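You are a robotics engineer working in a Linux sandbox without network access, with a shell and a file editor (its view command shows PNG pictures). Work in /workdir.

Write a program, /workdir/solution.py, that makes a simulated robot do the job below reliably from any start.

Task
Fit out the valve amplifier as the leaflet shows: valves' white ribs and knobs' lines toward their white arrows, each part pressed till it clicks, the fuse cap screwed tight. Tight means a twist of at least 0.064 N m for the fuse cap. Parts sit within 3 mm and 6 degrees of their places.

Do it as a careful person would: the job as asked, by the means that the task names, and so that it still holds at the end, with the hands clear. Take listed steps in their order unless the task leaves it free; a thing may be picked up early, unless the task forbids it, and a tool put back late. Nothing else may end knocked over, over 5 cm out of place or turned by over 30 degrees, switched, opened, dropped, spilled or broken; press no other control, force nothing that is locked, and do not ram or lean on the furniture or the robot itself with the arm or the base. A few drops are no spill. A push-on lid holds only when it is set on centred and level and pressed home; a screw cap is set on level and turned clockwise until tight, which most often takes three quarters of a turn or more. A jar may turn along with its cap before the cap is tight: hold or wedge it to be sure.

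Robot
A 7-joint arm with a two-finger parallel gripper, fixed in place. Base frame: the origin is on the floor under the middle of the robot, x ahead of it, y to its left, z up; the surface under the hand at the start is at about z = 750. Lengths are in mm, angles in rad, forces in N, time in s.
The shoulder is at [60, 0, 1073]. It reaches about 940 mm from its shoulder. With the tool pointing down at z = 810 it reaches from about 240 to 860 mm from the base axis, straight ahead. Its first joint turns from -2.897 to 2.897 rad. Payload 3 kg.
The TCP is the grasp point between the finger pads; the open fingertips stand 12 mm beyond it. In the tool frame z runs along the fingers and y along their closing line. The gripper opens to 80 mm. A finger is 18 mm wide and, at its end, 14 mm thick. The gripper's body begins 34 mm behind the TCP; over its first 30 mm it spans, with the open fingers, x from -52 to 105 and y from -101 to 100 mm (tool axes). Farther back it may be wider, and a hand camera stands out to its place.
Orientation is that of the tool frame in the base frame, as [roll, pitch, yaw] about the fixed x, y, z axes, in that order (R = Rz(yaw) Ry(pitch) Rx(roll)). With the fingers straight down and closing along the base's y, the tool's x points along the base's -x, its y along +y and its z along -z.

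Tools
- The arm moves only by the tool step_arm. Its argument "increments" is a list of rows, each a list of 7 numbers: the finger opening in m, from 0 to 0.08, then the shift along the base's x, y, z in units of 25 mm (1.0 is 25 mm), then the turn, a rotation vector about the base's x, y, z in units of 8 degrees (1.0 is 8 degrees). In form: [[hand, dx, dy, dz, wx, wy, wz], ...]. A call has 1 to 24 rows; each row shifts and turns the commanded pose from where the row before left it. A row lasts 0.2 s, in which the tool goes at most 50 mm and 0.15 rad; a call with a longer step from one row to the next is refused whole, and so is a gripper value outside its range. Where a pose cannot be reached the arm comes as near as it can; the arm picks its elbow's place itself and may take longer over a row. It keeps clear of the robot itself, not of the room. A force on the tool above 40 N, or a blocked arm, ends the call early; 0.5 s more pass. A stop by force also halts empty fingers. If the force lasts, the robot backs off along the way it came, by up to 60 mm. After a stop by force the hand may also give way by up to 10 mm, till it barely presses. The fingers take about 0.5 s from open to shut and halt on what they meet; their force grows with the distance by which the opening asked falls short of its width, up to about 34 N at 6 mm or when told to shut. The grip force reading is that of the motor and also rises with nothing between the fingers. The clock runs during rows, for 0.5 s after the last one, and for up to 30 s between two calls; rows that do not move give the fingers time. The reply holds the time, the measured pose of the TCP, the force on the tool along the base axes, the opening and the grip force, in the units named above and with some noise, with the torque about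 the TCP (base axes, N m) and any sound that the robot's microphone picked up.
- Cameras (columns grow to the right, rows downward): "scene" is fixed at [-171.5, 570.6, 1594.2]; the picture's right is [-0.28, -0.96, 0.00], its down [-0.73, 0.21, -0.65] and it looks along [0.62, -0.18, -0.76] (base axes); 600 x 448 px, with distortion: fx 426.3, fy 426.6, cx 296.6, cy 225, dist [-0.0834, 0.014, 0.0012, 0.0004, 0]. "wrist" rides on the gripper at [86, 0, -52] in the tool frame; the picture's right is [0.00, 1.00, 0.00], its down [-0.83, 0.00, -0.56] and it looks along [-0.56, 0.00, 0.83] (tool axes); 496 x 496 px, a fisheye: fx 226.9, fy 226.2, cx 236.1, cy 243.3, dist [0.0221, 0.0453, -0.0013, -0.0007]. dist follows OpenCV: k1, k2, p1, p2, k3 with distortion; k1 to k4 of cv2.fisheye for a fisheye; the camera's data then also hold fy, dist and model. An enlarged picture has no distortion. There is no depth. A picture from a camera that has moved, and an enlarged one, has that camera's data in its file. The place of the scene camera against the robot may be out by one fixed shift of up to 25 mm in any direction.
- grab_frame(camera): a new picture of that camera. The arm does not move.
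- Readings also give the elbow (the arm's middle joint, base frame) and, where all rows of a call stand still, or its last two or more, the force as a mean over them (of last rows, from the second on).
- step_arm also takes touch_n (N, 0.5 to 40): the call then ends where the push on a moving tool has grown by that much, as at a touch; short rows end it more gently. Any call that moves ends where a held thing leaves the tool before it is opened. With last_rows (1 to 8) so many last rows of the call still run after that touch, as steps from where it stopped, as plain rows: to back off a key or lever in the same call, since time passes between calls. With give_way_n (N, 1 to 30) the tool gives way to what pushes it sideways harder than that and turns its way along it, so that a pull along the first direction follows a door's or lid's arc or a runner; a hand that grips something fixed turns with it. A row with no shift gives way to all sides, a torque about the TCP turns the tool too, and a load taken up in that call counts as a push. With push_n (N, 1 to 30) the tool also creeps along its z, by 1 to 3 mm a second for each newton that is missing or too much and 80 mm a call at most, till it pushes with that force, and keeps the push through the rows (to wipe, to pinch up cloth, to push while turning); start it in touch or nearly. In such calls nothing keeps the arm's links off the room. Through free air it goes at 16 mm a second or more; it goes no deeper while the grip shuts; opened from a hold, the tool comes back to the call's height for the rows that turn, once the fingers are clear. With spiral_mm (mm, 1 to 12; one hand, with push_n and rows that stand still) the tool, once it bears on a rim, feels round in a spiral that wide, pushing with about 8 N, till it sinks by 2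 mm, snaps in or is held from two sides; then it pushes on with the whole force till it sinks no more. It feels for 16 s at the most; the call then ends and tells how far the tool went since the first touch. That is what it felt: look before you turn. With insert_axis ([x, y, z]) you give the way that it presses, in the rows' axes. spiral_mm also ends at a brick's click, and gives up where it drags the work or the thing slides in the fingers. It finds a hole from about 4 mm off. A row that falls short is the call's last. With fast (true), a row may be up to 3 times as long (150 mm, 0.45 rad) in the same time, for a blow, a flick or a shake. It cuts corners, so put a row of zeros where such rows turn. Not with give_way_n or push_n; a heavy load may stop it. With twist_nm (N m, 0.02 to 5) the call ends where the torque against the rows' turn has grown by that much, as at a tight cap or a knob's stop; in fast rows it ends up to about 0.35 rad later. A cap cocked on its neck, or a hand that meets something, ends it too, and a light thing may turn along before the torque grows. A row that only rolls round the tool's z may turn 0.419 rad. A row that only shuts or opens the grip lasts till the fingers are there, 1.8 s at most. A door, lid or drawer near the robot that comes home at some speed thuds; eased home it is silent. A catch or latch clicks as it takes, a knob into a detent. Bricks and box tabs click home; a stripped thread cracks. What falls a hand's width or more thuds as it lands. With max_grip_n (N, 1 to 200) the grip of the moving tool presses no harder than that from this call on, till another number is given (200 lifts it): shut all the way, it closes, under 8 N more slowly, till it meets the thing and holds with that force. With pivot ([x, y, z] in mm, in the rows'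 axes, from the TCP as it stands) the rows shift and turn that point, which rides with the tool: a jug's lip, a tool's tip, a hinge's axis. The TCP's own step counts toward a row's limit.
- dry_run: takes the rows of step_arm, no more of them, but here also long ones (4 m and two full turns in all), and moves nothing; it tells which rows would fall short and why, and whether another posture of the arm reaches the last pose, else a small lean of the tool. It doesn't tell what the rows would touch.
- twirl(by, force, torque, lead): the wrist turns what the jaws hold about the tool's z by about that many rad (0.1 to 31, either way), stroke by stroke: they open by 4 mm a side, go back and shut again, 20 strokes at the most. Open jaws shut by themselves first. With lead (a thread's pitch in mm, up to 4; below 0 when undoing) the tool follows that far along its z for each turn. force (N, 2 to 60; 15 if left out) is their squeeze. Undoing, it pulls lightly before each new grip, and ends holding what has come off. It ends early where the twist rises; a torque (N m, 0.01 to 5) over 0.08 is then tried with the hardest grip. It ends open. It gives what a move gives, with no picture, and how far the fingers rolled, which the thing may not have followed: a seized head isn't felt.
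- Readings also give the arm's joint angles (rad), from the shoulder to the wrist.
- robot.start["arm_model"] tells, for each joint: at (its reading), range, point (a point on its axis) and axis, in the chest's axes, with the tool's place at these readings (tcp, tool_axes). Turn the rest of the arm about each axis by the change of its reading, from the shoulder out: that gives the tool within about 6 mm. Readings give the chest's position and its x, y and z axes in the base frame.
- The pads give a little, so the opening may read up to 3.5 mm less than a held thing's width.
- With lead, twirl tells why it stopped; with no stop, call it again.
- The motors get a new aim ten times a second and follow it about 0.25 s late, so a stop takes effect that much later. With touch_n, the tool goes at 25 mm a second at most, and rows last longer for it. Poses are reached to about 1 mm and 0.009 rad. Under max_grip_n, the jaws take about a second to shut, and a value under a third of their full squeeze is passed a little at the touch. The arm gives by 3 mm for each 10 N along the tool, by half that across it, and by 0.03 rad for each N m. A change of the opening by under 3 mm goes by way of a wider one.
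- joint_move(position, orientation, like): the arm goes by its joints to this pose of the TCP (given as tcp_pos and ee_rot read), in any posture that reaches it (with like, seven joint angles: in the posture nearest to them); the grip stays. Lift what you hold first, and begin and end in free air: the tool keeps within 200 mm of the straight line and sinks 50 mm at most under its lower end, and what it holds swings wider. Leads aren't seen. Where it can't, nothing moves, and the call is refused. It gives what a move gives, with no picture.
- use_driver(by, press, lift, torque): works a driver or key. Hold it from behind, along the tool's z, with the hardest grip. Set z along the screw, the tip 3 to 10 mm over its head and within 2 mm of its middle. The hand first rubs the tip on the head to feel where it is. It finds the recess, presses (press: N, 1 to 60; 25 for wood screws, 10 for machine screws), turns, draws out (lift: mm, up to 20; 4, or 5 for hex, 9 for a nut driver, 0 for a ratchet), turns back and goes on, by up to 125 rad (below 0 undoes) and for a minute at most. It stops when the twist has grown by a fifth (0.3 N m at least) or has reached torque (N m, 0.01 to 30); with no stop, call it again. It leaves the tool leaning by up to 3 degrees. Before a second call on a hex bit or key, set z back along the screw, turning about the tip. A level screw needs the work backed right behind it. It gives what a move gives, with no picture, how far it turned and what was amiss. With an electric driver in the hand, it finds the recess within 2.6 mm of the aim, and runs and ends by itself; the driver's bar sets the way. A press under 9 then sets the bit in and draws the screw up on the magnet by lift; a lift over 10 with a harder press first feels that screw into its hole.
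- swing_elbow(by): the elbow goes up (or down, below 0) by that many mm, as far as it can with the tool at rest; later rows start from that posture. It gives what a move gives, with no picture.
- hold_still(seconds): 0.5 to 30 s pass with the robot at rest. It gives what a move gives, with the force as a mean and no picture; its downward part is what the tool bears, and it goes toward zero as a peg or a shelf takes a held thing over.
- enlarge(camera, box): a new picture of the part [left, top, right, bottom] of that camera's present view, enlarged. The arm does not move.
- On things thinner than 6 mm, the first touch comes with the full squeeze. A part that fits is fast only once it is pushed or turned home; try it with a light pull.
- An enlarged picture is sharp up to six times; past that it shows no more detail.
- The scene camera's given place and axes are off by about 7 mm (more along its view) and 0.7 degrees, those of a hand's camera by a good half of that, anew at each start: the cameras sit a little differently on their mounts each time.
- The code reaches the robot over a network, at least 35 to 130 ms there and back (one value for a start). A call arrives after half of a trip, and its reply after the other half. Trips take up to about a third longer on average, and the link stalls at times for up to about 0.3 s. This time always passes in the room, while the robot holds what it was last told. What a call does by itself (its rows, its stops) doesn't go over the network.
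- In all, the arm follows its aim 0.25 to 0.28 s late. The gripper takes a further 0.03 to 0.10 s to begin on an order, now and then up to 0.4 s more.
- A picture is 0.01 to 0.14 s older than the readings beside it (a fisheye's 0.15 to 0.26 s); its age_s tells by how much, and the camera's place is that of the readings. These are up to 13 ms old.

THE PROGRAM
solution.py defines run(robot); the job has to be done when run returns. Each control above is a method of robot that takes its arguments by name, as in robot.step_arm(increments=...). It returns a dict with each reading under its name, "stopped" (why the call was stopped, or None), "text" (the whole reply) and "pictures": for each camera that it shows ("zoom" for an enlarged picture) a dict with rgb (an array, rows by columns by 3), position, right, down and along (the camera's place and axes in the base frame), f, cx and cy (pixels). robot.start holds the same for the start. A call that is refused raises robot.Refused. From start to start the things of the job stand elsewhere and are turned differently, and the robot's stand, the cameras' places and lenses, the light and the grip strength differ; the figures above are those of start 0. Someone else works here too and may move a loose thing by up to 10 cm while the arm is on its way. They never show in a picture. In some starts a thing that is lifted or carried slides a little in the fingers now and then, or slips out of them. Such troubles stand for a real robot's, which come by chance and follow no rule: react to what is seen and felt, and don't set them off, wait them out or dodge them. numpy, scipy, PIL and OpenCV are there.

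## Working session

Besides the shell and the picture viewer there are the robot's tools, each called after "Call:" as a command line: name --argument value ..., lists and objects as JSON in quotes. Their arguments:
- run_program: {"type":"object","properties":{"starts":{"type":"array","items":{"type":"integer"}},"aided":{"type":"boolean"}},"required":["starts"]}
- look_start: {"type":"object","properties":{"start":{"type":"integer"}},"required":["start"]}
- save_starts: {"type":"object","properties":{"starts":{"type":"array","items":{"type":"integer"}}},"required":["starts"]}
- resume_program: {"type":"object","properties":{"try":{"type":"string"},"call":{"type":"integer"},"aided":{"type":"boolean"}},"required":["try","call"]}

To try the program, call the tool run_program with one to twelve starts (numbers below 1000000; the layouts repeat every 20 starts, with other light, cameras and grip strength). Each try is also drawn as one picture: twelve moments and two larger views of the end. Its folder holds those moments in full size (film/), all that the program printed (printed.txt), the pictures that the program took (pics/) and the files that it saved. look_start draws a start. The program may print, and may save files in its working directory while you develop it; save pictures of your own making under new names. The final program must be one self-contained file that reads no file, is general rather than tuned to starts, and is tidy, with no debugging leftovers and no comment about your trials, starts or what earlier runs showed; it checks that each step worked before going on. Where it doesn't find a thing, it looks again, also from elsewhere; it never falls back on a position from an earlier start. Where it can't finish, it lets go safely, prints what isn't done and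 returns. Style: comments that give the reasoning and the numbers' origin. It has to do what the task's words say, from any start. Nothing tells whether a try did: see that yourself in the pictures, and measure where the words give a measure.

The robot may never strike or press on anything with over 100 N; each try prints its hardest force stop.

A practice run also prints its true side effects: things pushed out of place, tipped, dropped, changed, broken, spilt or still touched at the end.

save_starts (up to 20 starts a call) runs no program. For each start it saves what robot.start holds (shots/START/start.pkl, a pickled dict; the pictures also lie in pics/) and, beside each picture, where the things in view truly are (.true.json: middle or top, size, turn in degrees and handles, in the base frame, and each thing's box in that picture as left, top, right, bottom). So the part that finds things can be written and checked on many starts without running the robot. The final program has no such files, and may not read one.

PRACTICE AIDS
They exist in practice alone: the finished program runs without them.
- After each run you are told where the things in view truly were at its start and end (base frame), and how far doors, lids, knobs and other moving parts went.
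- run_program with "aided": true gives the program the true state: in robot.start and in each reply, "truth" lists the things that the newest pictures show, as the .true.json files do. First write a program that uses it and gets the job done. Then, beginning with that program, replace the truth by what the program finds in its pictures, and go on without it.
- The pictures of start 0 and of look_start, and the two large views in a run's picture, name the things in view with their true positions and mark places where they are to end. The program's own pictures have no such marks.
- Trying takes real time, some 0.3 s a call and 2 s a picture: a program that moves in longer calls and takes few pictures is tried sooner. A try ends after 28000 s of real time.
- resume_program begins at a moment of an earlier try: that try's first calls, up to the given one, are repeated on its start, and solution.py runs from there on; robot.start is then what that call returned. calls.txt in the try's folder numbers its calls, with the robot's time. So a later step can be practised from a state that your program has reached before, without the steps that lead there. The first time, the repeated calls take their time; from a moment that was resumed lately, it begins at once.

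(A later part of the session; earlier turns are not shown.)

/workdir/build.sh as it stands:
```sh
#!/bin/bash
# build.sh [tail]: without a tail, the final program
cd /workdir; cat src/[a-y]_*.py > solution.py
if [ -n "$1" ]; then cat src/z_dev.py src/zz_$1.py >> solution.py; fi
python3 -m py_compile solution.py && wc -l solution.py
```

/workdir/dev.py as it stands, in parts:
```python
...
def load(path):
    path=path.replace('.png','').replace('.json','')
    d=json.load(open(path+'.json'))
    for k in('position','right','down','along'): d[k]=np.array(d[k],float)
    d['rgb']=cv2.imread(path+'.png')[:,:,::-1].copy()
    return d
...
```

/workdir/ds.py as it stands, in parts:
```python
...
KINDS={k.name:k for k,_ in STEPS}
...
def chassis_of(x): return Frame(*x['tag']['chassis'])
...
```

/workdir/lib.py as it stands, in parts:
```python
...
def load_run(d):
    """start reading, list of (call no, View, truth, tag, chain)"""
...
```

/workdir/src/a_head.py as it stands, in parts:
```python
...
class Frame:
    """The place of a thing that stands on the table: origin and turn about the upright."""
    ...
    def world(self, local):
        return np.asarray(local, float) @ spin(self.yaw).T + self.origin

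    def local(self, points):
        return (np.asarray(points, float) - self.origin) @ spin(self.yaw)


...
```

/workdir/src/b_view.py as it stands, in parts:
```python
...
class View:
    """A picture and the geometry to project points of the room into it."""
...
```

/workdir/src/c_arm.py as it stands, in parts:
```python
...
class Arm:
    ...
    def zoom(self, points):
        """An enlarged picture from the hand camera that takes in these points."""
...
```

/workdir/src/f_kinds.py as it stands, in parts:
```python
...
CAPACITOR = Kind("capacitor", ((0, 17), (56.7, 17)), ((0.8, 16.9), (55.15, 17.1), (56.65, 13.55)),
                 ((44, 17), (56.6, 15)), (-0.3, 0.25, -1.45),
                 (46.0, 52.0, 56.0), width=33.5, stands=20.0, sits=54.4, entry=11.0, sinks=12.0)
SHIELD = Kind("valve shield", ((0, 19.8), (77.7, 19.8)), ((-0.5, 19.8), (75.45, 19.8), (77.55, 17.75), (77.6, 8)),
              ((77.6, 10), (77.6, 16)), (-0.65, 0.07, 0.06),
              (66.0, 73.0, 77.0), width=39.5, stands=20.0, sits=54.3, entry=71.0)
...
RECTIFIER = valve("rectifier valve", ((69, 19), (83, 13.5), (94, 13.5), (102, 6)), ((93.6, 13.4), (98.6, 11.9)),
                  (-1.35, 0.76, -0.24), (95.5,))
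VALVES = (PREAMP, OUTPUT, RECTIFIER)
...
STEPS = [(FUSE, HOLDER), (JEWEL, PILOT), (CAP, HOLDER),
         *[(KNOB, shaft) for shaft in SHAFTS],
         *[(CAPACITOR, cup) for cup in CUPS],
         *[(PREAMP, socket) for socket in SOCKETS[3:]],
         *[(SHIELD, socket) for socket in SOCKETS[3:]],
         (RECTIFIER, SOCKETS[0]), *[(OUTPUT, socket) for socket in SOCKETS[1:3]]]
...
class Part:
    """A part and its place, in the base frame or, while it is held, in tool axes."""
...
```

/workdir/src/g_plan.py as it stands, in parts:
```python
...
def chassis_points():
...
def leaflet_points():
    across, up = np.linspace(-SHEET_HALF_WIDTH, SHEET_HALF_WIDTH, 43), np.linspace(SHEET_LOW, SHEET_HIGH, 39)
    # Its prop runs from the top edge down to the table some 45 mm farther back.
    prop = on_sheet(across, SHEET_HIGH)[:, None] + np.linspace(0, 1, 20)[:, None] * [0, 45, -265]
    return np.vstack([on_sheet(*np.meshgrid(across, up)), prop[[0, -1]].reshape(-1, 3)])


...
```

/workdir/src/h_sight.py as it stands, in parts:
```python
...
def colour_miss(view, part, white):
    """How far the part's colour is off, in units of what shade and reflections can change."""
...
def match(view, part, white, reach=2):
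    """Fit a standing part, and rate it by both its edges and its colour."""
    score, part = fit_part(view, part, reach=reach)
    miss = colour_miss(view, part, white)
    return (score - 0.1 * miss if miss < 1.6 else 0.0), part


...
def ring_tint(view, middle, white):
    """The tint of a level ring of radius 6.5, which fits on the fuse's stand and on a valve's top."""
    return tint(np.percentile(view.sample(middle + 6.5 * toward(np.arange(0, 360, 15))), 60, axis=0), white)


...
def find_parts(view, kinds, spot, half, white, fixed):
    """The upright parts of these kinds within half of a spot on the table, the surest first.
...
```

```bash
cd /workdir && cat src/b_view.py; cat mont.py
```

```text
# ---------------------------------------------------------------- the hand's shape

def hand_boxes(opening):
    """Boxes that enclose the hand, as (low corner, high corner) in tool axes.

    The spans are the robot's data; the split into boxes was measured in scene pictures.
    """
    boxes = [((-21, -102, -115), (21, 102, -34)),    # body
             ((-52, -18, -88), (-21, 18, -42)),      # plug on its back
             ((21, -17, -100), (108, 17, -46)),      # camera and bracket
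             ((-50, -50, -300), (50, 50, -108))]     # wrist
    half = opening / 2
    for inner, outer, back, front in ((0, 15, -6, 12), (0, 21, -16, -6), (3, 27, -34, -16)):
        boxes.append(((-10, half + inner, back), (10, half + outer, front)))
        boxes.append(((-10, -half - outer, back), (10, -half - inner, front)))
    return np.array(boxes, float)


def corners(box):
    return np.array(list(product(*np.transpose(box))))


# ---------------------------------------------------------------- pictures

def measured_pose(reading):
    turn = Rotation.from_euler("xyz", reading["ee_rot"]).as_matrix()
    return pose_from(np.array(reading["tcp_pos"], float), turn)


def read_at(image, pixels):
    """Interpolated values of an image at an array of (column, row)."""
    flat = np.clip(pixels, -5, 2000).astype(np.float32).reshape(-1, 2)
    # remap takes at most 32767 columns, so the pixels go in as rows of 1024.
    rows = np.pad(flat, ((0, -len(flat) % 1024), (0, 0))).reshape(-1, 1024, 2)
    values = cv2.remap(image, rows, None, cv2.INTER_LINEAR, borderMode=cv2.BORDER_REPLICATE)
    return values.reshape(-1, *image.shape[2:])[:len(flat)].reshape(pixels.shape[:-1] + image.shape[2:])


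def doubled(x, y):
    """Directions with their angle doubled, so that opposite ones are the same."""
    return np.stack([x * x - y * y, 2 * x * y], -1)


def edge_map(rgb, blur):
    """The doubled direction across the edge at each pixel, times a strength from 0 to 1.

    A step of a quarter in brightness gives about half the strength, whatever the light.
    """
    image = cv2.GaussianBlur(np.log(rgb + 10), (0, 0), blur)
    x, y = (cv2.Sobel(image, -1, *order, scale=blur / 8) for order in ((1, 0), (0, 1)))
    size = np.sqrt((x * x + y * y).sum(-1, keepdims=True))
    return doubled(x, y).sum(-2) / ((size + 1e-4) * (size + 0.12))


class View:
    """A picture and the geometry to project points of the room into it."""

    def __init__(self, picture, reading=None, mount=np.zeros(6)):
        self.picture = picture
        self.rgb = np.asarray(picture["rgb"], np.float32)
        self.pose = None if reading is None else measured_pose(reading)
        self.opening = None if reading is None else reading["opening"]
        self.edge_maps = {}
        self.remount(mount)

    def remount(self, mount):
        """Apply how the camera really sits: a shift and a rotation vector in its own axes."""
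        given = np.array([self.picture[k] for k in ("right", "down", "along")], float)
        self.centre = np.asarray(self.picture["position"], float) + mount[:3] @ given
        self.axes = Rotation.from_rotvec(mount[3:]).as_matrix() @ given

    def project(self, points):
        picture = self.picture
        x, y, z = np.moveaxis((np.asarray(points, float) - self.centre) @ self.axes.T, -1, 0)
        if picture.get("model") == "fisheye":
            radius = np.maximum(np.hypot(x, y), 1e-9)
            theta = np.arctan2(radius, z)
            bent = theta * np.polyval([*picture["dist"][::-1], 1.0], np.minimum(theta, 1.4) ** 2)
            x, y = x * bent / radius, y * bent / radius
        else:
            x, y = x / np.maximum(z, 1e-3), y / np.maximum(z, 1e-3)
            if picture.get("dist") is not None:
                k1, k2, p1, p2, k3 = picture["dist"]
                r2 = np.minimum(x * x + y * y, 1.5)
                gain = np.polyval([k3, k2, k1, 1.0], r2)
                x, y = (x * gain + 2 * p1 * x * y + p2 * (r2 + 2 * x * x),
                        y * gain + 2 * p2 * x * y + p1 * (r2 + 2 * y * y))
        return np.stack([picture["cx"] + picture["f"] * x,
                         picture["cy"] + (picture.get("fy") or picture["f"]) * y], -1)

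    def sample(self, points, image=None):
        """What the picture (or a map of its size) holds at these points."""
        return read_at(self.rgb if image is None else image, self.project(points))

    def scale(self, point):
        """The size of a pixel at this point."""
        side = np.cross(point - self.centre, self.axes[1])
        return 1.0 / np.linalg.norm(self.project(point + unit(side)) - self.project(point))

    def edges(self, blur):
        """The edge map for a blur in pixels, taken in steps of a half octave so that maps get reused."""
        blur = 2 ** (round(2 * np.log2(max(blur, 1.0))) / 2)
        if blur not in self.edge_maps:
            self.edge_maps[blur] = edge_map(self.rgb, blur)
        return self.edge_maps[blur]

    def shows(self, points):
        """Which points lie in the picture and not behind the hand."""
        points = np.asarray(points, float)
        pixels = self.project(points)
        height, width = self.rgb.shape[:2]
        seen = ((pixels > 2) & (pixels < [width - 3, height - 3])).all(-1)
        if self.picture.get("model") == "fisheye":   # its picture ends in a circle
            seen &= np.linalg.norm(pixels - [self.picture["cx"], self.picture["cy"]], axis=-1) < 0.53 * width
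        if self.pose is not None:
            tool = axes(self.pose)
            eye = (self.centre - self.pose[:3]) @ tool
            rays = (points - self.centre) @ tool + 1e-9
            for low, high in np.delete(hand_boxes(self.opening), [1, 2, 3], 0):
                near, far = (low - eye) / rays, (high - eye) / rays
                enter, leave = np.minimum(near, far).max(-1), np.maximum(near, far).min(-1)
                seen &= (enter > leave) | (enter > 1) | (leave < 0)
        return seen


def blueness(rgb):
    return np.log((rgb[..., 2] + 8) / (rgb[..., 0] + 8))


def lightness(rgb):
    return np.log(rgb.mean(-1) + 8)
import sys, cv2, numpy as np
def mont(files,out,cols=3,scale=1.0,gain=1.0,label=True):
    ims=[cv2.imread(f) for f in files]
    h=max(i.shape[0] for i in ims); w=max(i.shape[1] for i in ims)
    T=[]
    for f,i in zip(files,ims):
        c=np.zeros((h,w,3),np.uint8); c[:i.shape[0],:i.shape[1]]=np.clip(i.astype(float)*gain,0,255)
        c=cv2.resize(c,None,fx=scale,fy=scale,interpolation=cv2.INTER_CUBIC if scale>1 else cv2.INTER_AREA)
        if label: cv2.putText(c,f.split('/')[-1][:-4],(4,14),0,0.5,(0,255,0),1)
        T.append(c)
    while len(T)%cols: T.append(np.zeros_like(T[0]))
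    cv2.imwrite(out,np.vstack([np.hstack(T[k:k+cols]) for k in range(0,len(T),cols)]))
if __name__=='__main__':
    mont(sys.argv[5:],sys.argv[1],int(sys.argv[2]),float(sys.argv[3]),float(sys.argv[4]))
```

```bash
cd /workdir && ls runs/028_start200/pics/*.png | tail -22 && python3 mont.py /tmp/m.png 4 0.7 1.3 $(ls runs/028_start200/pics/*.png | tail -20) && ./build.sh watch && cat src/z_dev.py
```

```text
runs/028_start200/pics/315_zoom.png
runs/028_start200/pics/319_zoom.png
runs/028_start200/pics/325_zoom.png
runs/028_start200/pics/326_zoom.png
runs/028_start200/pics/333_zoom.png
runs/028_start200/pics/337_zoom.png
runs/028_start200/pics/340_zoom.png
runs/028_start200/pics/346_zoom.png
runs/028_start200/pics/347_zoom.png
runs/028_start200/pics/355_zoom.png
runs/028_start200/pics/359_zoom.png
runs/028_start200/pics/362_zoom.png
runs/028_start200/pics/368_zoom.png
runs/028_start200/pics/372_zoom.png
runs/028_start200/pics/377_zoom.png
runs/028_start200/pics/380_zoom.png
runs/028_start200/pics/385_zoom.png
runs/028_start200/pics/389_zoom.png
runs/028_start200/pics/394_zoom.png
runs/028_start200/pics/397_zoom.png
runs/028_start200/pics/402_zoom.png
runs/028_start200/pics/406_zoom.png
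1630 solution.py


# ================================================================ DEV ONLY
import pickle, time, sys
np.set_printoptions(precision=2, suppress=True, linewidth=220)
LOG = open('x.txt', 'w')
def log(*a): print(*a, file=LOG, flush=True)
class Spy:
    SKIP = ('t','tcp_pos','ee_rot','contact_force','mean force','wrist_torque','opening','gripper_force','joint angles','elbow','chest position','chest axes',"joints allow a turn about the tool's z of")
    def __init__(s, robot):
        s.robot = robot; s.start = robot.start; s.Refused = robot.Refused; s.calls = []; s.truth = robot.start.get('truth', []); s.t0 = time.time(); s.tag = {}
        pickle.dump(robot.start, open('start.pkl', 'wb'))
    def __getattr__(s, name):
        def call(**kw):
            f = sys._getframe(1); chain = []
            while f and len(chain) < 6:
                if f.f_code.co_name not in ('follow', 'run', '<module>', '<listcomp>'): chain.append(f.f_code.co_name)
                if f.f_code.co_name == 'run': break
                f = f.f_back
            r = getattr(s.robot, name)(**kw)
            if 'truth' in r and r['pictures']: s.truth = r['truth']
            keep = {k: v for k, v in r.items() if k != 'pictures'}
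            keep['pictures'] = {c: {k: v for k, v in p.items() if k != 'rgb'} for c, p in r.get('pictures', {}).items()}
            s.calls.append((name, kw, keep, chain, dict(s.tag)))
            extra = [l[:90] for l in r['text'].split('\n') if l.split(':')[0] not in s.SKIP] if name in ('step_arm', 'hold_still') else ''
            if 'tcp_pos' in r:
                log(len(s.calls), f"{r['t']:.1f}", '<'.join(chain[:3]), len(kw.get('increments', [])) or name[:4], np.round(measured_pose(r), 1), 'F', np.round(r.get('mean force', r['contact_force']), 1), 'o', r['opening'], extra or '')
            return r
        return call
    def save(s):
        pickle.dump(s.calls, open('calls.pkl', 'wb')); log('real', time.time() - s.t0)
```

View /tmp/m.png

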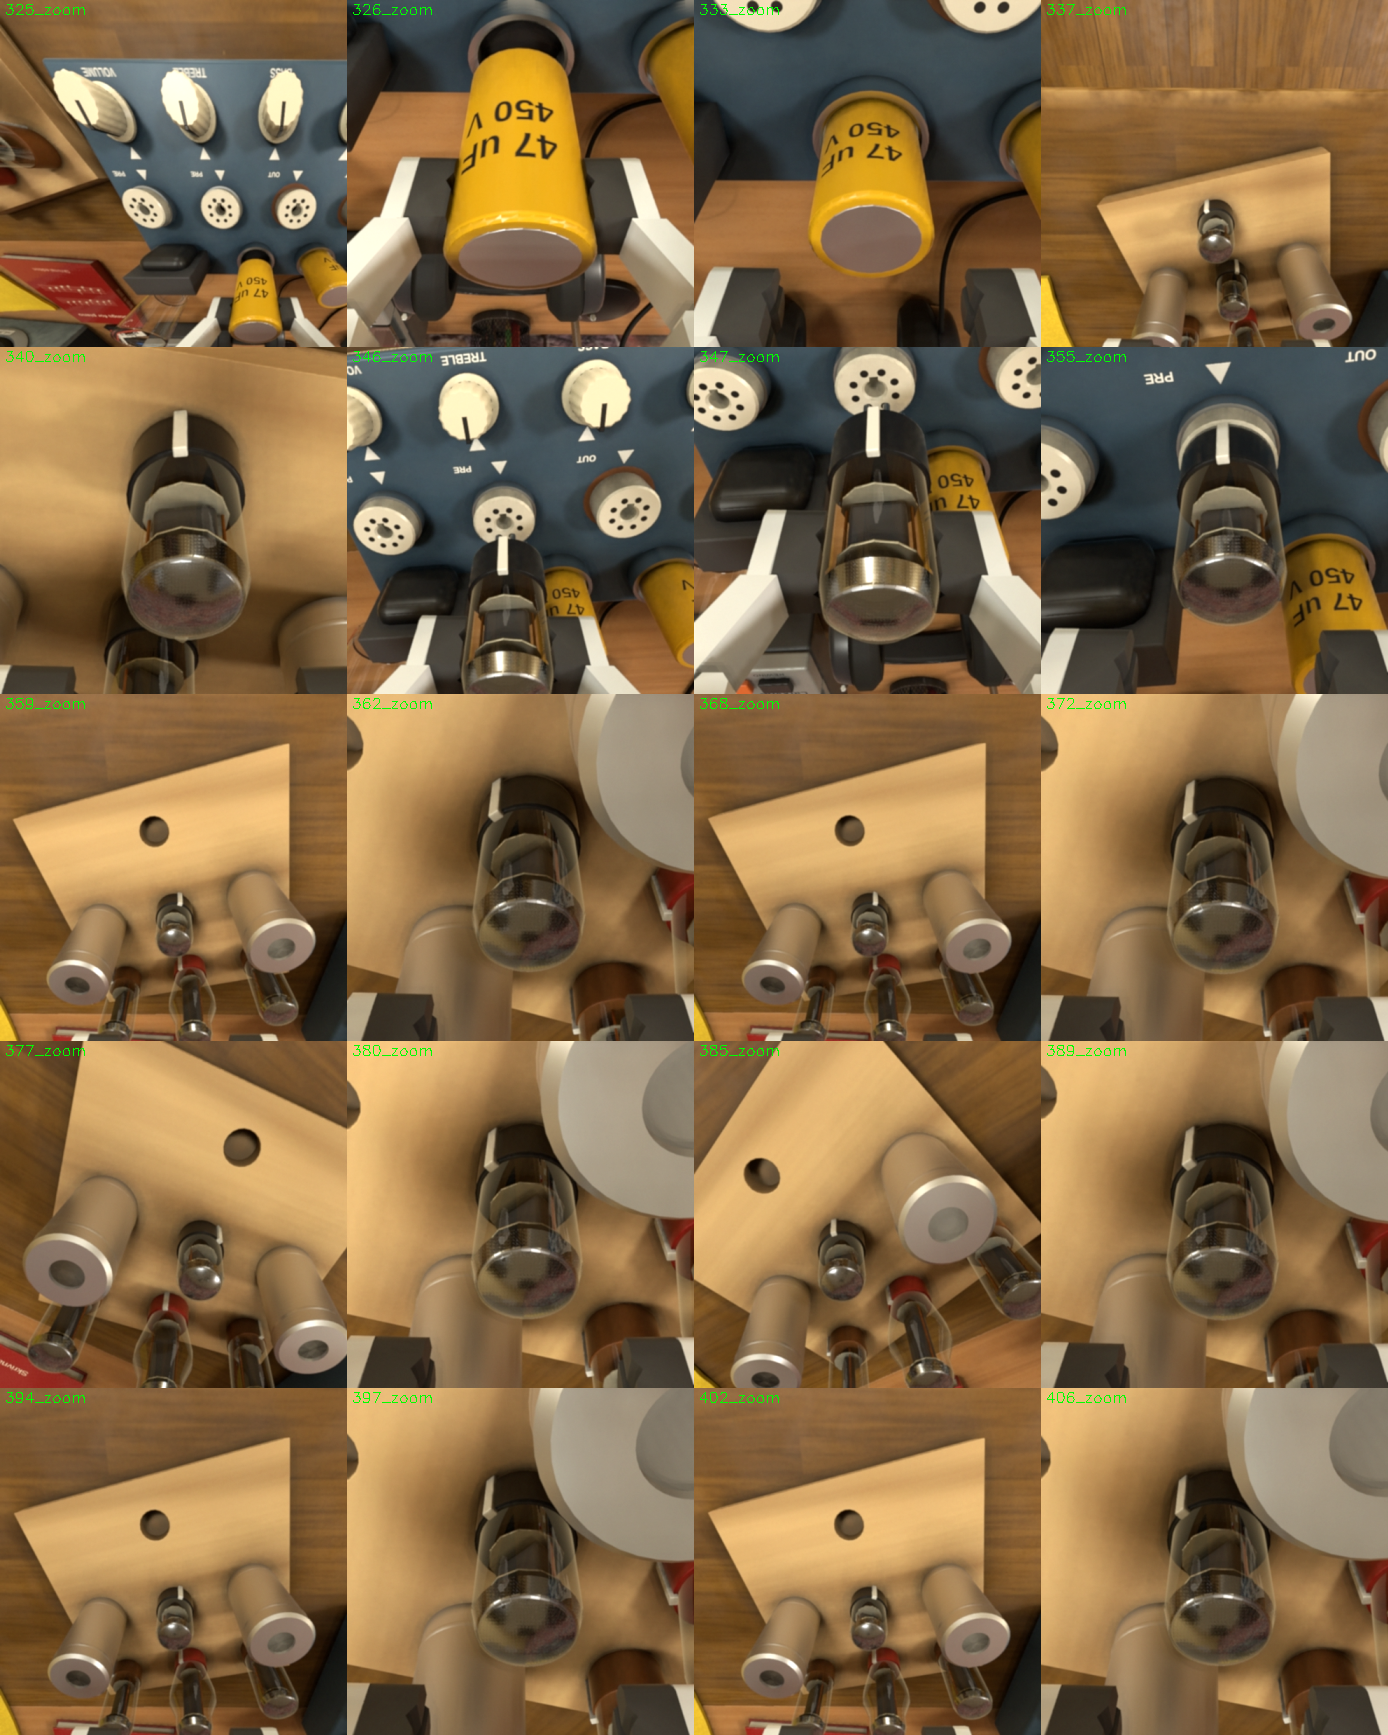

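Call:
run_program --starts '[200]' --aided true

```text
start 200: the program ran to its end; ended at 617 s after 412 calls; force stops 0; side effects: none; picture: runs/029_start200/film.png
truly, at the start (base frame, mm): amplifier chassis middle [601.0, 415.0, 805.0], turned -45.0 degrees; fuse middle [313.0, 465.0, 772.0], turned -44.0 degrees; rectifier valve middle [793.0, 176.0, 807.0], turned -6.0 degrees; output valve middle [738.0, 209.0, 801.0], turned -51.0 degrees; output valve middle [847.0, 142.0, 801.0], turned 4.0 degrees; preamp valve middle [759.0, 121.0, 790.0], turned -61.0 degrees; preamp valve middle [726.0, 66.0, 790.0], turned -16.0 degrees; valve shield middle [705.0, 155.0, 809.0], turned -31.0 degrees; capacitor middle [671.0, 100.0, 798.0], turned -31.0 degrees; valve shield middle [814.0, 88.0, 809.0], turned -31.0 degrees; capacitor middle [781.0, 33.0, 798.0], turned -31.0 degrees; pointer knob middle [256.0, 588.0, 766.0], turned -14.0 degrees; pointer knob middle [288.0, 558.0, 766.0], turned -69.0 degrees; pointer knob middle [320.0, 527.0, 766.0], turned -34.0 degrees; pointer knob middle [352.0, 497.0, 766.0], turned -89.0 degrees; lamp jewel middle [230.0, 544.0, 766.0], turned -44.0 degrees
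truly, at the end (base frame, mm): amplifier chassis middle [601.0, 415.0, 805.0], turned -45.0 degrees; rectifier valve middle [508.0, 503.0, 857.0], turned -45.0 degrees; output valve middle [552.0, 457.0, 851.0], turned -47.0 degrees; output valve middle [598.0, 412.0, 851.0], turned -46.0 degrees; preamp valve middle [688.0, 321.0, 841.0], turned -45.0 degrees; preamp valve middle [643.0, 367.0, 841.0], turned -44.0 degrees; valve shield middle [688.0, 322.0, 843.0], turned -71.0 degrees; capacitor middle [663.0, 429.0, 832.0], turned -32.0 degrees; valve shield middle [643.0, 367.0, 843.0], turned -32.0 degrees; capacitor middle [615.0, 478.0, 833.0], turned -72.0 degrees; pointer knob middle [534.0, 396.0, 817.0], turned -45.0 degrees; pointer knob middle [610.0, 320.0, 817.0], turned -42.0 degrees; pointer knob middle [648.0, 282.0, 817.0], turned -45.0 degrees; pointer knob middle [572.0, 358.0, 817.0], turned -45.0 degrees; lamp jewel middle [496.0, 435.0, 818.0], turned -45.0 degrees; fuse cap middle [462.0, 469.0, 830.0], turned -33.0 degrees
All parts are fitted, and the fuse cap is tight.
```

```bash
cd /workdir && grep -n "STEP preamp" runs/029_start200/x.txt; awk '/STEP preamp/{c++} c==2' runs/029_start200/x.txt | head -40 | cut -c1-200; grep -n "NOTE\|^     " runs/029_start200/x.txt | head -70 | cut -c1-160
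```

```text
307:STEP preamp valve [64. -4.] 0
331:STEP preamp valve [128.  -4.] 0
STEP preamp valve [128.  -4.] 0
PLAN preamp valve 9.5 [758.12 120.1  821.     9.43   0.     0.  ] err [-0.88 -0.9   0.5 ] tilt 0 yaw -1.6 0.4s
285 434.6 move<go<travel 10 [741.4 102.9 928.7  44.3  -0.1   0. ] F [-0.4 -0.2 -0.9] o 37.2 
286 435.5 settle<travel<look_from 1 [741.3 103.2 928.8  44.3  -0.1   0. ] F [0.2 0.3 0.3] o 37.2 
NOTE 110 3 loose 6 2.3s
PLAN preamp valve 9.4 [759.26 120.81 821.     9.42   0.     0.  ] err [ 0.26 -0.19  0.5 ] tilt 0 yaw -1.6 0.4s
288 439.9 move<go<travel 10 [758.9 120.5 852.2   9.4  -0.3   0. ] F [-0.3  0.6  0.2] o 37.2 
289 440.7 settle<travel<hover 1 [758.8 120.5 852.4   9.4  -0.3   0. ] F [ 0.  -0.   0.1] o 37.2 
PLAN preamp valve 9.4 [759.02 121.71 821.    10.14   0.     0.  ] err [0.02 0.71 0.5 ] tilt 0 yaw -0.9 0.4s
291 443.5 move<go<pick 5 [758.8 121.6 821.5   9.9  -0.3   0. ] F [ 0.3  0.8 -0.7] o 37.2 
292 445.2 grip<pick<attempt 2 [758.8 121.6 821.5   9.9  -0.3   0. ] F [ 0.2  0.  -0.2] o 25.8 
293 447.0 move<go<pick 5 [759.9 121.5 846.5   9.9  -0.3   0. ] F [-0.2  0.2 -0.4] o 25.8 
294 449.9 move<go<travel 11 [688.6 321.2 901.5  26.4  -0.5   0.1] F [-0.2 -0.5 -0.4] o 25.8 
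295 450.8 settle<travel<insert 1 [688.8 321.1 901.8  26.4  -0.5   0.1] F [-0.1  0.2 -0.6] o 25.8 
HAND preamp valve err [-0.13  0.21 -0.2 ] tilt 0 yaw -0.4 ->  yaw -0.8 
298 452.7 move<go<insert 3 [688.1 321.1 887.7  26.9  -0.5   0.1] F [0.4 0.3 0.2] o 25.8 
299 454.4 move<insert<attempt 5 [687.9 321.3 875.1  26.9  -0.5   0.1] F [ 0.2  1.3 -0.4] o 25.8 
300 456.2 move<go<push 6 [687.9 321.8 871.7  26.9  -0.3   0. ] F [-6.4 -3.3 13.9] o 25.8 ['heard: snap']
301 457.7 move<let_go<attempt 4 [687.9 321.8 871.7  26.9  -0.3   0.1] F [-3.  -1.5  5.2] o 25.8 
302 459.3 grip<let_go<attempt 2 [687.9 321.8 871.7  27.   -0.4   0.1] F [-0.5 -0.1  0.2] o 36.8 
303 460.8 move<go<let_go 4 [688.1 320.9 899.5  27.   -0.4   0.1] F [ 0.  -0.1  0.2] o 36.8 
SEAT preamp valve (np.float64(0.1), np.float64(1.6), 'err [-0.04  1.31 -0.72] tilt 0 yaw 1.2') 'heard: snap'
STEP valve shield [64. -4.] 0
PLAN valve shield 0.0 [814.42  88.16 836.    44.64   0.     0.  ] err [ 0.42  0.16 -0.15] tilt 0 yaw 0.0 0.0s
PLAN valve shield 0.0 [705.53 155.57 836.    44.64   0.     0.  ] err [ 0.53  0.57 -0.15] tilt 0 yaw 0.0 0.0s
305 464.1 move<go<travel 12 [797.2  70.4 947.   44.3  -0.1   0.2] F [ 0.4 -0.2  0.4] o 36.8 
306 464.9 settle<travel<look_from 1 [797.1  70.6 947.1  44.3  -0.1   0.2] F [-0.   0.1  0. ] o 36.8 
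NOTE 110 2 loose 5 1.8s
PLAN valve shield 0.0 [814.37  88.32 836.    44.64   0.     0.  ] err [ 0.37  0.32 -0.15] tilt 0 yaw 0.0 0.0s
308 467.3 move<go<travel 5 [814.7  87.7 876.   44.8  -0.1   0.2] F [ 0.4 -0.4  0.1] o 51.1 
309 468.1 settle<travel<hover 1 [814.7  87.7 876.1  44.8  -0.1   0.2] F [0.1 0.2 0.1] o 51.1 
PLAN valve shield 0.0 [814.23  88.51 836.    44.64   0.     0.  ] err [ 0.23  0.51 -0.15] tilt 0 yaw 0.0 0.0s
311 470.9 move<go<pick 6 [813.8  88.8 835.3  44.8  -0.1   0.2] F [-0.9  0.4 -1.1] o 51.1 
312 472.6 grip<pick<attempt 2 [813.8  88.7 835.4  44.8  -0.1   0.2] F [ 0.   0.1 -0. ] o 39.7 
313 474.2 move<go<pick 5 [814.2  88.8 860.6  44.8  -0.1   0.2] F [ 0.1 -0.  -0.2] o 39.7 
314 477.6 move<go<travel 14 [643.7 367.8 956.2  44.6  -0.4   0.5] F [-0.2 -0.3  0.6] o 39.7 
315 478.5 settle<travel<insert 1 [643.8 367.6 956.2  44.6  -0.4   0.5] F [ 0.2 -0.1 -0.3] o 39.7 
HAND valve shield err [ 0.57  0.89 -0.35] tilt 1 yaw 0.0 -> 1 yaw 0.0 
318 480.3 move<go<insert 3 [642.7 366.6 943.3  44.6  -0.4   0.5] F [0.1 0.3 0.2] o 39.7 
319 481.4 move<trim<insert 2 [643.5 366.7 943.2  44.6  -0.4   0.5] F [-0.9 -1.2 -0.4] o 39.7 
16:NOTE 150 7 loose 7 3.0s
17:     fuse cap [-295.52 -171.32    6.  ] 
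18:     fuse [-237.53 -169.89    6.  ] err [0.46 0.08 0.  ] tilt 0 yaw 0.0
19:     pointer knob [-321.2  -122.02    6.  ] err [ 0.73  0.25 -0.35] tilt 0 yaw 0.3
20:     pointer knob [-277.1  -120.81    6.  ] err [ 0.58  0.73 -0.35] tilt 0 yaw 0.2
21:     pointer knob [-233.06 -119.47    6.  ] err [ 0.47  0.33 -0.35] tilt 0 yaw 0.4
22:     pointer knob [-365.2  -123.24    6.  ] err [ 0.94  0.7  -0.35] tilt 0 yaw 0.3
23:     lamp jewel [-353.74 -173.48    6.  ] err [-0.75  1.24  0.  ] tilt 0 yaw 0.0
26:NOTE 150 9 loose 16 2.7s
27:     valve shield [382.58 -78.45  20.  ] err [ 0.26  0.12 -0.15] tilt 0 yaw 0.0
28:     capacitor [ 397.75 -140.64   20.  ] err [-0.33  0.63  0.35] tilt 0 yaw 0.0
29:     capacitor [ 273.08 -170.8    20.  ] err [0.61 1.14 0.35] tilt 0 yaw 0.0
30:     preamp valve [ 336.11 -155.96    6.  ] err [0.45 0.72 0.5 ] tilt 0 yaw -29.4
31:     preamp valve [320.69 -93.74   6.  ] err [0.89 0.41 0.5 ] tilt 0 yaw -2.3
32:     valve shield [ 257.91 -108.62   20.  ] err [ 0.19  0.62 -0.15] tilt 0 yaw 0.0
33:     output valve [242.71 -46.8    6.  ] err [0.5  0.88 0.  ] tilt 0 yaw 0.1
34:     output valve [366.46 -16.52   6.  ] err [-0.01  1.11  0.  ] tilt 0 yaw -49.4
35:     rectifier valve [304.53 -31.46   6.  ] err [-0.15  0.66  0.  ] tilt 0 yaw 3.7
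38:NOTE 150 7 loose 16 2.6s
39:     capacitor [ 397.53 -140.42   20.  ] err [-0.33  0.94  0.35] tilt 0 yaw 0.0
40:     valve shield [382.48 -78.42  20.  ] err [ 0.21  0.21 -0.15] tilt 0 yaw 0.0
41:     capacitor [ 272.99 -170.67   20.  ] err [0.63 1.3  0.35] tilt 0 yaw 0.0
42:     preamp valve [320.61 -93.68   6.  ] err [0.87 0.51 0.5 ] tilt 0 yaw -2.2
43:     valve shield [ 258.19 -108.65   20.  ] err [ 0.37  0.4  -0.15] tilt 0 yaw 0.0
44:     preamp valve [ 335.97 -155.92    6.  ] err [0.39 0.85 0.5 ] tilt 0 yaw 0.2
45:     output valve [366.43 -17.39   6.  ] err [-0.65  0.52  0.  ] tilt 0 yaw -49.4
49:NOTE 110 6 loose 16 1.7s
69:NOTE 110 5 loose 15 1.8s
92:NOTE 110 5 loose 14 1.9s
165:NOTE 110 3 loose 13 1.5s
189:NOTE 110 3 loose 12 1.8s
214:NOTE 110 2 loose 11 1.3s
238:NOTE 110 1 loose 10 1.2s
264:NOTE 110 4 loose 9 2.2s
286:NOTE 110 4 loose 8 2.5s
312:NOTE 110 2 loose 7 2.4s
335:NOTE 110 3 loose 6 2.3s
358:NOTE 110 2 loose 5 1.8s
381:NOTE 110 1 loose 4 1.5s
404:NOTE 110 3 loose 3 1.5s
430:NOTE 110 1 loose 2 1.4s
453:NOTE 110 1 loose 1 1.3s
```

```bash
cd /workdir && cat runs/028_start200/pics/362_zoom.json; echo; cat lib.py | head -40; ls runs/029_start200/pics | sed -n '95,125p' | tr '\n' ' '
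```

```text
{"position": [675.1, 133.5, 904.3], "right": [0.1438, 0.9896, 0.0038], "down": [0.8202, -0.1213, 0.5591], "along": [0.5537, -0.0773, -0.8291], "f": 687.3, "cx": 258.8, "cy": 185.7, "age_s": 0.176}
import glob, pickle, json, sys, time
exec(''.join(open(f).read() for f in sorted(glob.glob('/workdir/src/[a-y]_*.py'))))
np.set_printoptions(precision=2,suppress=True,linewidth=200)
def start_truth(s):
    T={}
    for c in('scene','wrist'):
        for t in json.load(open(f'/workdir/shots/{s}/pics/000_{c}.true.json'))['things']:
            T[(t['name'],tuple(t['centre']))]=t
    return list(T.values())
import os
def load_run(d):
    """start reading, list of (call no, View, truth, tag, chain)"""
    st=pickle.load(open(d+'/start.pkl','rb')); calls=pickle.load(open(d+'/calls.pkl','rb'))
    files=[f for f in sorted(glob.glob(d+'/pics/*.png'),key=lambda f:int(os.path.basename(f).split('_')[0])) if not os.path.basename(f).startswith('000_')]
    out=[]; last=st; k=0
    for n,(name,kw,r,chain,tag) in enumerate(calls,1):
        if 'tcp_pos' in r: last=r
        for cam,p in r['pictures'].items():
            p=dict(p,rgb=cv2.imread(files[k])[:,:,::-1].copy()); k+=1
            out.append(dict(n=n,view=View(p,last if cam!='scene' else None),truth=r.get('truth',[]),tag=tag,chain=chain,file=files[k-1],cam=cam))
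    return st,out
264_zoom.json 264_zoom.png 271_zoom.json 271_zoom.png 272_zoom.json 272_zoom.png 279_zoom.json 279_zoom.png 282_zoom.json 282_zoom.png 286_zoom.json 286_zoom.png 292_zoom.json 292_zoom.png 293_zoom.json 293_zoom.png 304_zoom.json 304_zoom.png 307_zoom.json 307_zoom.png 310_zoom.json 310_zoom.png 317_zoom.json 317_zoom.png 318_zoom.json 318_zoom.png 326_zoom.json 326_zoom.png 329_zoom.json 329_zoom.png 332_zoom.json 
```

```bash
cd /workdir && ls runs/028_start200/pics/*.png | head -14 | tr '\n' ' '; cat > r1.py <<'EOF'
from lib import *
st,out=load_run('runs/029_start200')
notes=[o for o in out if o['tag'].get('what')=='note']
tag=notes[0]['tag']; mount=tag['mount']; white=tag['white']; ch=Frame(*tag['chassis']); lf=Frame(*tag['leaflet'])
fixed=np.vstack([ch.world(chassis_points()), lf.world(leaflet_points())])
print([ (o['n'],o['file'][-12:]) for o in notes[:4]])
def view_of(f):
    p=json.load(open(f[:-4]+'.json')); p['rgb']=cv2.imread(f)[:,:,::-1].copy(); return View(p,None,mount)
kinds=list(dict.fromkeys(k for k,_ in STEPS))
files=sorted(glob.glob('runs/028_start200/pics/*zoom.png'))
for f in files[6:8]+[o['file'] for o in notes[1:3]]:
    v=view_of(f); spot=ch.world((310,-35,0))
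    ps=find_parts(v,kinds,spot,150,white,fixed)
    print(f,[(p.kind.name,p.foot[:2].round()) for p in ps])
    print('   rect',match(v,Part(RECTIFIER,np.array([793,176,756.])),white)[0], colour_miss(v,Part(RECTIFIER,np.array([793,176,756.])),white), ring_tint(v,np.array([793,176,856.]),white))
EOF
python3 r1.py
```

```text
runs/028_start200/pics/000_scene.png runs/028_start200/pics/000_wrist.png runs/028_start200/pics/002_wrist.png runs/028_start200/pics/006_zoom.png runs/028_start200/pics/010_zoom.png runs/028_start200/pics/013_zoom.png runs/028_start200/pics/017_zoom.png runs/028_start200/pics/021_zoom.png runs/028_start200/pics/024_zoom.png runs/028_start200/pics/028_zoom.png runs/028_start200/pics/032_zoom.png runs/028_start200/pics/036_zoom.png runs/028_start200/pics/040_zoom.png runs/028_start200/pics/047_zoom.png [(20, '024_zoom.png'), (23, '028_zoom.png'), (26, '031_zoom.png'), (29, '036_zoom.png')]
runs/028_start200/pics/028_zoom.png [('valve shield', array([814.,  88.])), ('capacitor', array([781.,  34.])), ('capacitor', array([672., 101.])), ('preamp valve', array([726.,  67.])), ('valve shield', array([705., 156.])), ('preamp valve', array([760., 121.])), ('output valve', array([738., 210.])), ('output valve', array([847., 143.]))]
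   rect 0.2562636421967377 0.6806039985488442 [-1.07  0.1  -0.03]
runs/028_start200/pics/032_zoom.png [('capacitor', array([781.,  34.])), ('valve shield', array([814.,  88.])), ('capacitor', array([672., 101.])), ('preamp valve', array([760., 122.])), ('valve shield', array([705., 156.])), ('preamp valve', array([726.,  67.])), ('output valve', array([847., 143.])), ('rectifier valve', array([793., 175.]))]
   rect 0.25796896548683534 0.38774161654360156 [-1.07  0.18  0.02]
runs/029_start200/pics/028_zoom.png [('valve shield', array([814.,  88.])), ('capacitor', array([781.,  34.])), ('capacitor', array([672., 101.])), ('preamp valve', array([726.,  67.])), ('preamp valve', array([760., 121.])), ('valve shield', array([705., 156.])), ('output valve', array([738., 210.])), ('output valve', array([847., 143.])), ('rectifier valve', array([793., 177.]))]
   rect 0.2704565350413423 0.6902233555036432 [-1.13  0.18  0.03]
runs/029_start200/pics/031_zoom.png [('capacitor', array([781.,  34.])), ('valve shield', array([814.,  88.])), ('capacitor', array([672., 101.])), ('preamp valve', array([760., 122.])), ('valve shield', array([705., 155.])), ('preamp valve', array([726.,  67.])), ('output valve', array([846., 143.]))]
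   rect 0.251509229435118 0.42135030907743115 [-1.1   0.17  0.01]
```

```bash
cd /workdir && cat ds.py; echo ------; for f in y1 y5 y6; do echo "# $f"; cat $f.py; done; ls -la idx*.pkl; ls runs | wc -l; ls runs/*/calls.pkl | wc -l; du -sh runs
```

```text
from lib import *
KINDS={k.name:k for k,_ in STEPS}
RUNS=sorted(glob.glob('/workdir/runs/02[0-2]_start*'))
def true_part(t):
    k=KINDS[t['name']]
    return Part(k,np.array([*t['centre'][:2],t['foot_top_z'][0]],float),spin(t['yaw']+(k.mark or 0.0)))
def index(d):
    """pictures of a run without pixels"""
    st=pickle.load(open(d+'/start.pkl','rb')); calls=pickle.load(open(d+'/calls.pkl','rb'))
    files=[f for f in sorted(glob.glob(d+'/pics/*.png'),key=lambda f:int(os.path.basename(f).split('_')[0])) if not os.path.basename(f).startswith('000_')]
    out=[]; last=st; k=0; truth=[]
    for n,(name,kw,r,chain,tag) in enumerate(calls,1):
        if 'tcp_pos' in r: last={a:r[a] for a in ('tcp_pos','ee_rot','opening')}
        for cam,p in r['pictures'].items():
            if cam=='wrist' or 'white' in tag: truth=r.get('truth',[])
            if k<len(files): out.append(dict(run=os.path.basename(d),n=n,p=p,last=last,truth=truth,tag=tag,what=tag.get('what'),file=files[k],cam=cam,chain=chain))
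            k+=1
    return out
def all_pics(runs=None):
    if runs: return [x for d in runs for x in index(d)]
    if not os.path.exists('/workdir/idx.pkl'): pickle.dump([x for d in RUNS for x in index(d)],open('/workdir/idx.pkl','wb'))
    return pickle.load(open('/workdir/idx.pkl','rb'))
def view_of(x):
    return View(dict(x['p'],rgb=cv2.imread(x['file'])[:,:,::-1].copy()),x['last'] if x['cam']!='scene' else None,x['tag'].get('mount',np.zeros(6)))
def part_of(x):
    n,f,t=x['tag']['part']; return Part(KINDS[n],f.copy(),t.copy())
def chassis_of(x): return Frame(*x['tag']['chassis'])
def sheet(ims,out,cols,size=None,labels=None):
    ims=[np.clip(i,0,255).astype(np.uint8) for i in ims]
    if size: ims=[cv2.resize(i,(size,size*i.shape[0]//i.shape[1]),interpolation=cv2.INTER_AREA) for i in ims]
    h=max(i.shape[0] for i in ims); w=max(i.shape[1] for i in ims); rows=-(-len(ims)//cols)
    M=np.zeros((rows*h,cols*w,3),np.uint8)
    for k,i in enumerate(ims):
        i=np.ascontiguousarray(i if i.ndim==3 else np.dstack([i]*3))
        if labels: cv2.putText(i,str(labels[k]),(3,12),0,0.42,(0,255,0),1)
        M[k//cols*h:k//cols*h+i.shape[0],k%cols*w:k%cols*w+i.shape[1]]=i
    cv2.imwrite(out,M[:,:,::-1])
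------
# y1
from ds import *
import dataclasses
if not os.path.exists('idx2.pkl'): pickle.dump(all_pics(sorted(glob.glob('runs/02[34]*'))),open('idx2.pkl','wb'))
P2=[x for x in pickle.load(open('idx2.pkl','rb')) if not x['run'].endswith('111')]
def sel(what,test):
    for x in P2:
        if x['what']==what and x['cam']=='zoom' and x['tag']['part'] and test(x['tag']['part'][0]):
            p=part_of(x); T=[t for t in x['truth'] if t['name']==p.kind.name and np.linalg.norm(t['centre']-p.middle)<4.5]
            if T: yield x,view_of(x),p,T[0]
def err(q,t): return np.nan if q is None else wrap(bearing(q.turn[:,0])-t['yaw']-q.kind.mark)
def show(n,e):
    e=np.array(e); ok=np.isfinite(e); print(f'  {n:22s} n {len(e)} none {(~ok).sum()} mean {e[ok].mean():.2f} sd {e[ok].std():.2f}',np.sort(np.abs(e[ok]))[-6:],flush=True)
if __name__=='__main__':
    R=[]
    for x,v,p,t in sel('hand',lambda n:n=='pointer knob'):
        A=axes(v.pose); z=np.zeros(3); q=fit_part(v,p,np.array([np.r_[A[:,0],z],np.r_[A[:,1],z]]),2)[1]
        R.append([err(p,t),err(with_mark(v,p),t),err(with_mark(v,q),t)])
    print('knob in hand'); [show(n,e) for n,e in zip(('prior','read','fit+read'),np.transpose(R))]
    for what in('pre','hand','done'):
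        R=[]
        for x,v,p,t in sel(what,lambda n:n.endswith(' valve')):
            side=unit(np.cross(p.middle-v.centre,UP))
            q=fit_part(v,p,reach=3)[1] if what!='done' else fit_part(v, p.moved(5 * UP), np.array([[*UP, 0, 0, 0], [*side / 5, 0, 0, 0]]), 10)[1]
            base=Part(dataclasses.replace(p.kind,rims=p.kind.rims[:2]),q.foot,q.turn)
            b=fit_part(v,base,np.array([[*side,0,0,0]]),2)[1]; b2=fit_part(v,base,LEVEL,2)[1]
            R.append([err(p,t),err(with_mark(v,q),t),err(with_mark(v,b),t),err(with_mark(v,b2),t),np.linalg.norm(b.foot-q.foot)])
        print('valve',what); [show(n,e) for n,e in zip(('prior','fit+read','base side','base xy','shift'),np.transpose(R))]
# y5
from y3 import *
for nm,test in(('knob',lambda n:n=='pointer knob'),('valve',lambda n:n.endswith(' valve'))):
    R=[]
    for x,v,p,t in sel('hand',test):
        R.append([err(p,t),err(p.moved(rotation=turn_in_hand(v,p)*p.turn[:,2]),t)])
    print(nm); [show(n,e) for n,e in zip(('prior','new'),np.transpose(R))]
R=[]
for x,v,p,t in sel('done',lambda n:n.endswith(' valve')):
    if x['run'].startswith('025'): R.append([err(p,t),err(as_seated(v,p),t)])
[show(n,e) for n,e in zip(('valve true err','done read'),np.transpose(R))]
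# y6
from y3 import *
R=[[err(p,t),err(p.moved(rotation=turn_in_hand(v,p)*p.turn[:,2]),t)] for x,v,p,t in sel('hand',lambda n:n=='pointer knob')]
[show(n,e) for n,e in zip(('prior','hand'),np.transpose(R))]
rng=np.random.default_rng(0)
show('pre',[err(with_mark(v,fit_part(v,p.moved(rotation=rng.uniform(0,360)*UP),reach=3)[1]),t) for x,v,p,t in sel('pre',lambda n:n=='pointer knob')])
show('done',[err(as_seated(v,p),t) for x,v,p,t in sel('done',lambda n:n=='pointer knob')])
R={}
for x in y1.P2:
    if x['what']=='note' and x['cam']=='zoom':
        T=[t for t in x['truth'] if t['name']=='pointer knob' and np.abs(t['centre']-x['tag']['spot'])[:2].max()<(100 if x['tag']['half']>120 else 5) and t['centre'][2]<790]
        if T:
            v=view_of(x)
            for t in T: R.setdefault(x['tag']['half'],[]).append(err(with_mark(v,fit_part(v,true_part(t).moved(rotation=rng.uniform(0,360)*UP),reach=2)[1]),t))
for k in R: show(str(k),R[k])
-rw-r--r-- 1 agent agent 4194068 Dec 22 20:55 idx.pkl
-rw-r--r-- 1 agent agent 4090168 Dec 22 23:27 idx2.pkl
-rw-r--r-- 1 agent agent 3187479 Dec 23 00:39 idx3.pkl
-rw-r--r-- 1 agent agent 2369399 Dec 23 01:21 idx4.pkl
82
54
2.7G	runs
```

```bash
cd /workdir && cat > r2.py <<'EOF'
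from ds import *
from multiprocessing import Pool
P=[x for f in ('idx2','idx3','idx4') for x in pickle.load(open(f+'.pkl','rb'))]
seenf=set(); N=[]
for x in P:
    if x['what']=='note' and x['cam']=='zoom' and x['file'] not in seenf and not x['run'].endswith('111') and 'leaflet' in x['tag']:
        seenf.add(x['file'])
        ch=chassis_of(x)
        if ch.local(x['tag']['spot'])[0]>150: N.append(x)
for k in KINDS.values():
    if k in VALVES or k in (SHIELD,CAPACITOR): object.__setattr__(k,'sure',0.12)
def job(x):
    v=view_of(x); ch=chassis_of(x); lf=Frame(*x['tag']['leaflet']); w=x['tag']['white']
    fixed=np.vstack([ch.world(chassis_points()), lf.world(leaflet_points())])
    spot=np.r_[x['tag']['spot'][:2],750]; half=x['tag']['half']
    ps=find_parts(v,[*VALVES,SHIELD,CAPACITOR],spot,half,w,fixed)
    T=[t for t in x['truth'] if t['name'] in KINDS and np.abs(t['centre'][:2]-spot[:2]).max()<half and abs(ch.local(t['centre'])[0])>170]
    rows=[]
    for p in ps:
        r=match(v,p,w,0)[0]
        ok=any(t['name']==p.kind.name and np.linalg.norm(t['centre']-p.middle)<4 for t in x['truth'])
        near=min(x['truth'],key=lambda t:np.linalg.norm(t['centre']-p.middle)) if x['truth'] else None
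        rows.append((x['run'],x['n'],half,p.kind.name,r,ok,near and (near['name'],round(np.linalg.norm(near['centre']-p.middle)))))
    for t in T:
        if not any(t['name']==p.kind.name and np.linalg.norm(t['centre']-p.middle)<4 for p in ps): rows.append((x['run'],x['n'],half,t['name'],-1,True,None))
    return rows
if __name__=='__main__':
    print(len(N),sum(x['tag']['half']>120 for x in N),flush=True)
    with Pool(2) as pool: R=[r for rows in pool.map(job,N,4) for r in rows]
    pickle.dump(R,open('r2.pkl','wb'))
    for half in (150,110):
        for n in ('preamp valve','output valve','rectifier valve','valve shield','capacitor'):
            t=np.array([r[4] for r in R if r[2]==half and r[3]==n and r[5]]); f=sorted([round(r[4],2) for r in R if r[2]==half and r[3]==n and not r[5]])
            print(half,n,'n',len(t),'missed',(t<0).sum(),'<.2',((t>0)&(t<.2)).sum(),'<.26',((t>0)&(t<.26)).sum(),'pct',np.percentile(t[t>0],[2,10,50]),'false',len(f),f[-12:])
EOF
time python3 r2.py
```

```text
391 81
150 preamp valve n 132 missed 13 <.2 0 <.26 1 pct [0.29 0.33 0.4 ] false 38 [np.float64(0.2), np.float64(0.21), np.float64(0.22), np.float64(0.22), np.float64(0.22), np.float64(0.23), np.float64(0.23), np.float64(0.24), np.float64(0.24), np.float64(0.24), np.float64(0.24), np.float64(0.25)]
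150 output valve n 141 missed 38 <.2 2 <.26 7 pct [0.24 0.28 0.34] false 46 [np.float64(0.24), np.float64(0.24), np.float64(0.26), np.float64(0.26), np.float64(0.28), np.float64(0.29), np.float64(0.3), np.float64(0.33), np.float64(0.34), np.float64(0.37), np.float64(0.42), np.float64(0.45)]
150 rectifier valve n 72 missed 8 <.2 3 <.26 14 pct [0.19 0.23 0.3 ] false 0 []
150 valve shield n 133 missed 7 <.2 0 <.26 0 pct [0.38 0.41 0.48] false 1 [np.float64(0.14)]
150 capacitor n 123 missed 11 <.2 0 <.26 1 pct [0.39 0.43 0.48] false 2 [np.float64(0.24), np.float64(0.24)]
110 preamp valve n 241 missed 2 <.2 0 <.26 10 pct [0.25 0.28 0.39] false 143 [np.float64(0.24), np.float64(0.24), np.float64(0.24), np.float64(0.24), np.float64(0.25), np.float64(0.25), np.float64(0.25), np.float64(0.25), np.float64(0.26), np.float64(0.26), np.float64(0.27), np.float64(0.29)]
110 output valve n 370 missed 213 <.2 4 <.26 5 pct [0.17 0.32 0.38] false 101 [np.float64(0.18), np.float64(0.19), np.float64(0.19), np.float64(0.19), np.float64(0.19), np.float64(0.19), np.float64(0.19), np.float64(0.19), np.float64(0.2), np.float64(0.21), np.float64(0.21), np.float64(0.3)]
110 rectifier valve n 167 missed 96 <.2 2 <.26 12 pct [0.2  0.23 0.33] false 1 [np.float64(0.15)]
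110 valve shield n 305 missed 89 <.2 0 <.26 0 pct [0.36 0.39 0.48] false 13 [np.float64(0.13), np.float64(0.13), np.float64(0.14), np.float64(0.14), np.float64(0.14), np.float64(0.15), np.float64(0.15), np.float64(0.16), np.float64(0.16), np.float64(0.17), np.float64(0.18), np.float64(0.19)]
110 capacitor n 102 missed 26 <.2 0 <.26 0 pct [0.47 0.51 0.56] false 0 []
real	4m26.025s
user	8m38.367s
sys	0m4.078s
```

```bash
cd /workdir && python3 - <<'EOF'
import pickle
R=pickle.load(open('r2.pkl','rb'))
for r in R:
    if not r[5] and r[4]>0.255: print(r)
print()
from collections import defaultdict
# per run: survey (half 150) found counts with thresholds
for th in (0.26,0.17):
    D=defaultdict(lambda: defaultdict(int))
    runs=sorted({r[0] for r in R if r[2]==150})
    for run in runs:
        for n,want in (('rectifier valve',1),('output valve',2)):
            ns=sorted({r[1] for r in R if r[0]==run and r[2]==150})
            c=[sum(1 for r in R if r[0]==run and r[1]==k and r[3]==n and r[5] and r[4]>(th if n[0]=='r' else 0.26)) for k in ns]
            if max(c)<want: print(th,run,n,c)
EOF
```

```text
('023_start87', 238, 110, 'preamp valve', np.float64(0.28685078275657616), False, ('preamp valve', 32))
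('024_start102', 205, 110, 'output valve', np.float64(0.3031626392166803), False, ('capacitor', 19))
('024_start103', 18, 150, 'output valve', np.float64(0.2798331015366317), False, ('preamp valve', 11))
('024_start104', 18, 150, 'output valve', np.float64(0.45201856453844635), False, ('preamp valve', 11))
('024_start108', 18, 150, 'output valve', np.float64(0.29175164978008944), False, ('valve shield', 34))
('024_start108', 18, 150, 'output valve', np.float64(0.25560022155757056), False, ('capacitor', 30))
('024_start109', 18, 150, 'output valve', np.float64(0.25649529055911485), False, ('preamp valve', 12))
('024_start110', 272, 110, 'preamp valve', np.float64(0.2740094218908022), False, ('output valve', 28))
('025_start114', 26, 150, 'output valve', np.float64(0.36717698161119006), False, ('preamp valve', 11))
('025_start115', 320, 110, 'preamp valve', np.float64(0.26323885346647274), False, ('output valve', 28))
('025_start119', 27, 150, 'output valve', np.float64(0.29732549296146554), False, ('preamp valve', 11))
('025_start123', 27, 150, 'output valve', np.float64(0.3423534454016806), False, ('preamp valve', 11))
('025_start127', 241, 150, 'output valve', np.float64(0.3305398385180404), False, ('preamp valve', 11))
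('025_start127', 274, 110, 'preamp valve', np.float64(0.2630803697947335), False, ('preamp valve', 30))
('027_start134', 30, 150, 'output valve', np.float64(0.4168132109802606), False, ('preamp valve', 11))

0.26 023_start95 output valve [1, 0]
0.26 024_start102 output valve [0, 0, 0, 0, 0, 0]
0.26 024_start109 output valve [0, 0]
0.26 025_start115 output valve [1, 1]
0.26 025_start117 output valve [1, 1]
0.26 027_start155 output valve [1, 1]
0.17 023_start95 output valve [1, 0]
0.17 024_start102 output valve [0, 0, 0, 0, 0, 0]
0.17 024_start109 output valve [0, 0]
0.17 025_start115 output valve [1, 1]
0.17 025_start117 output valve [1, 1]
0.17 027_start155 output valve [1, 1]
```

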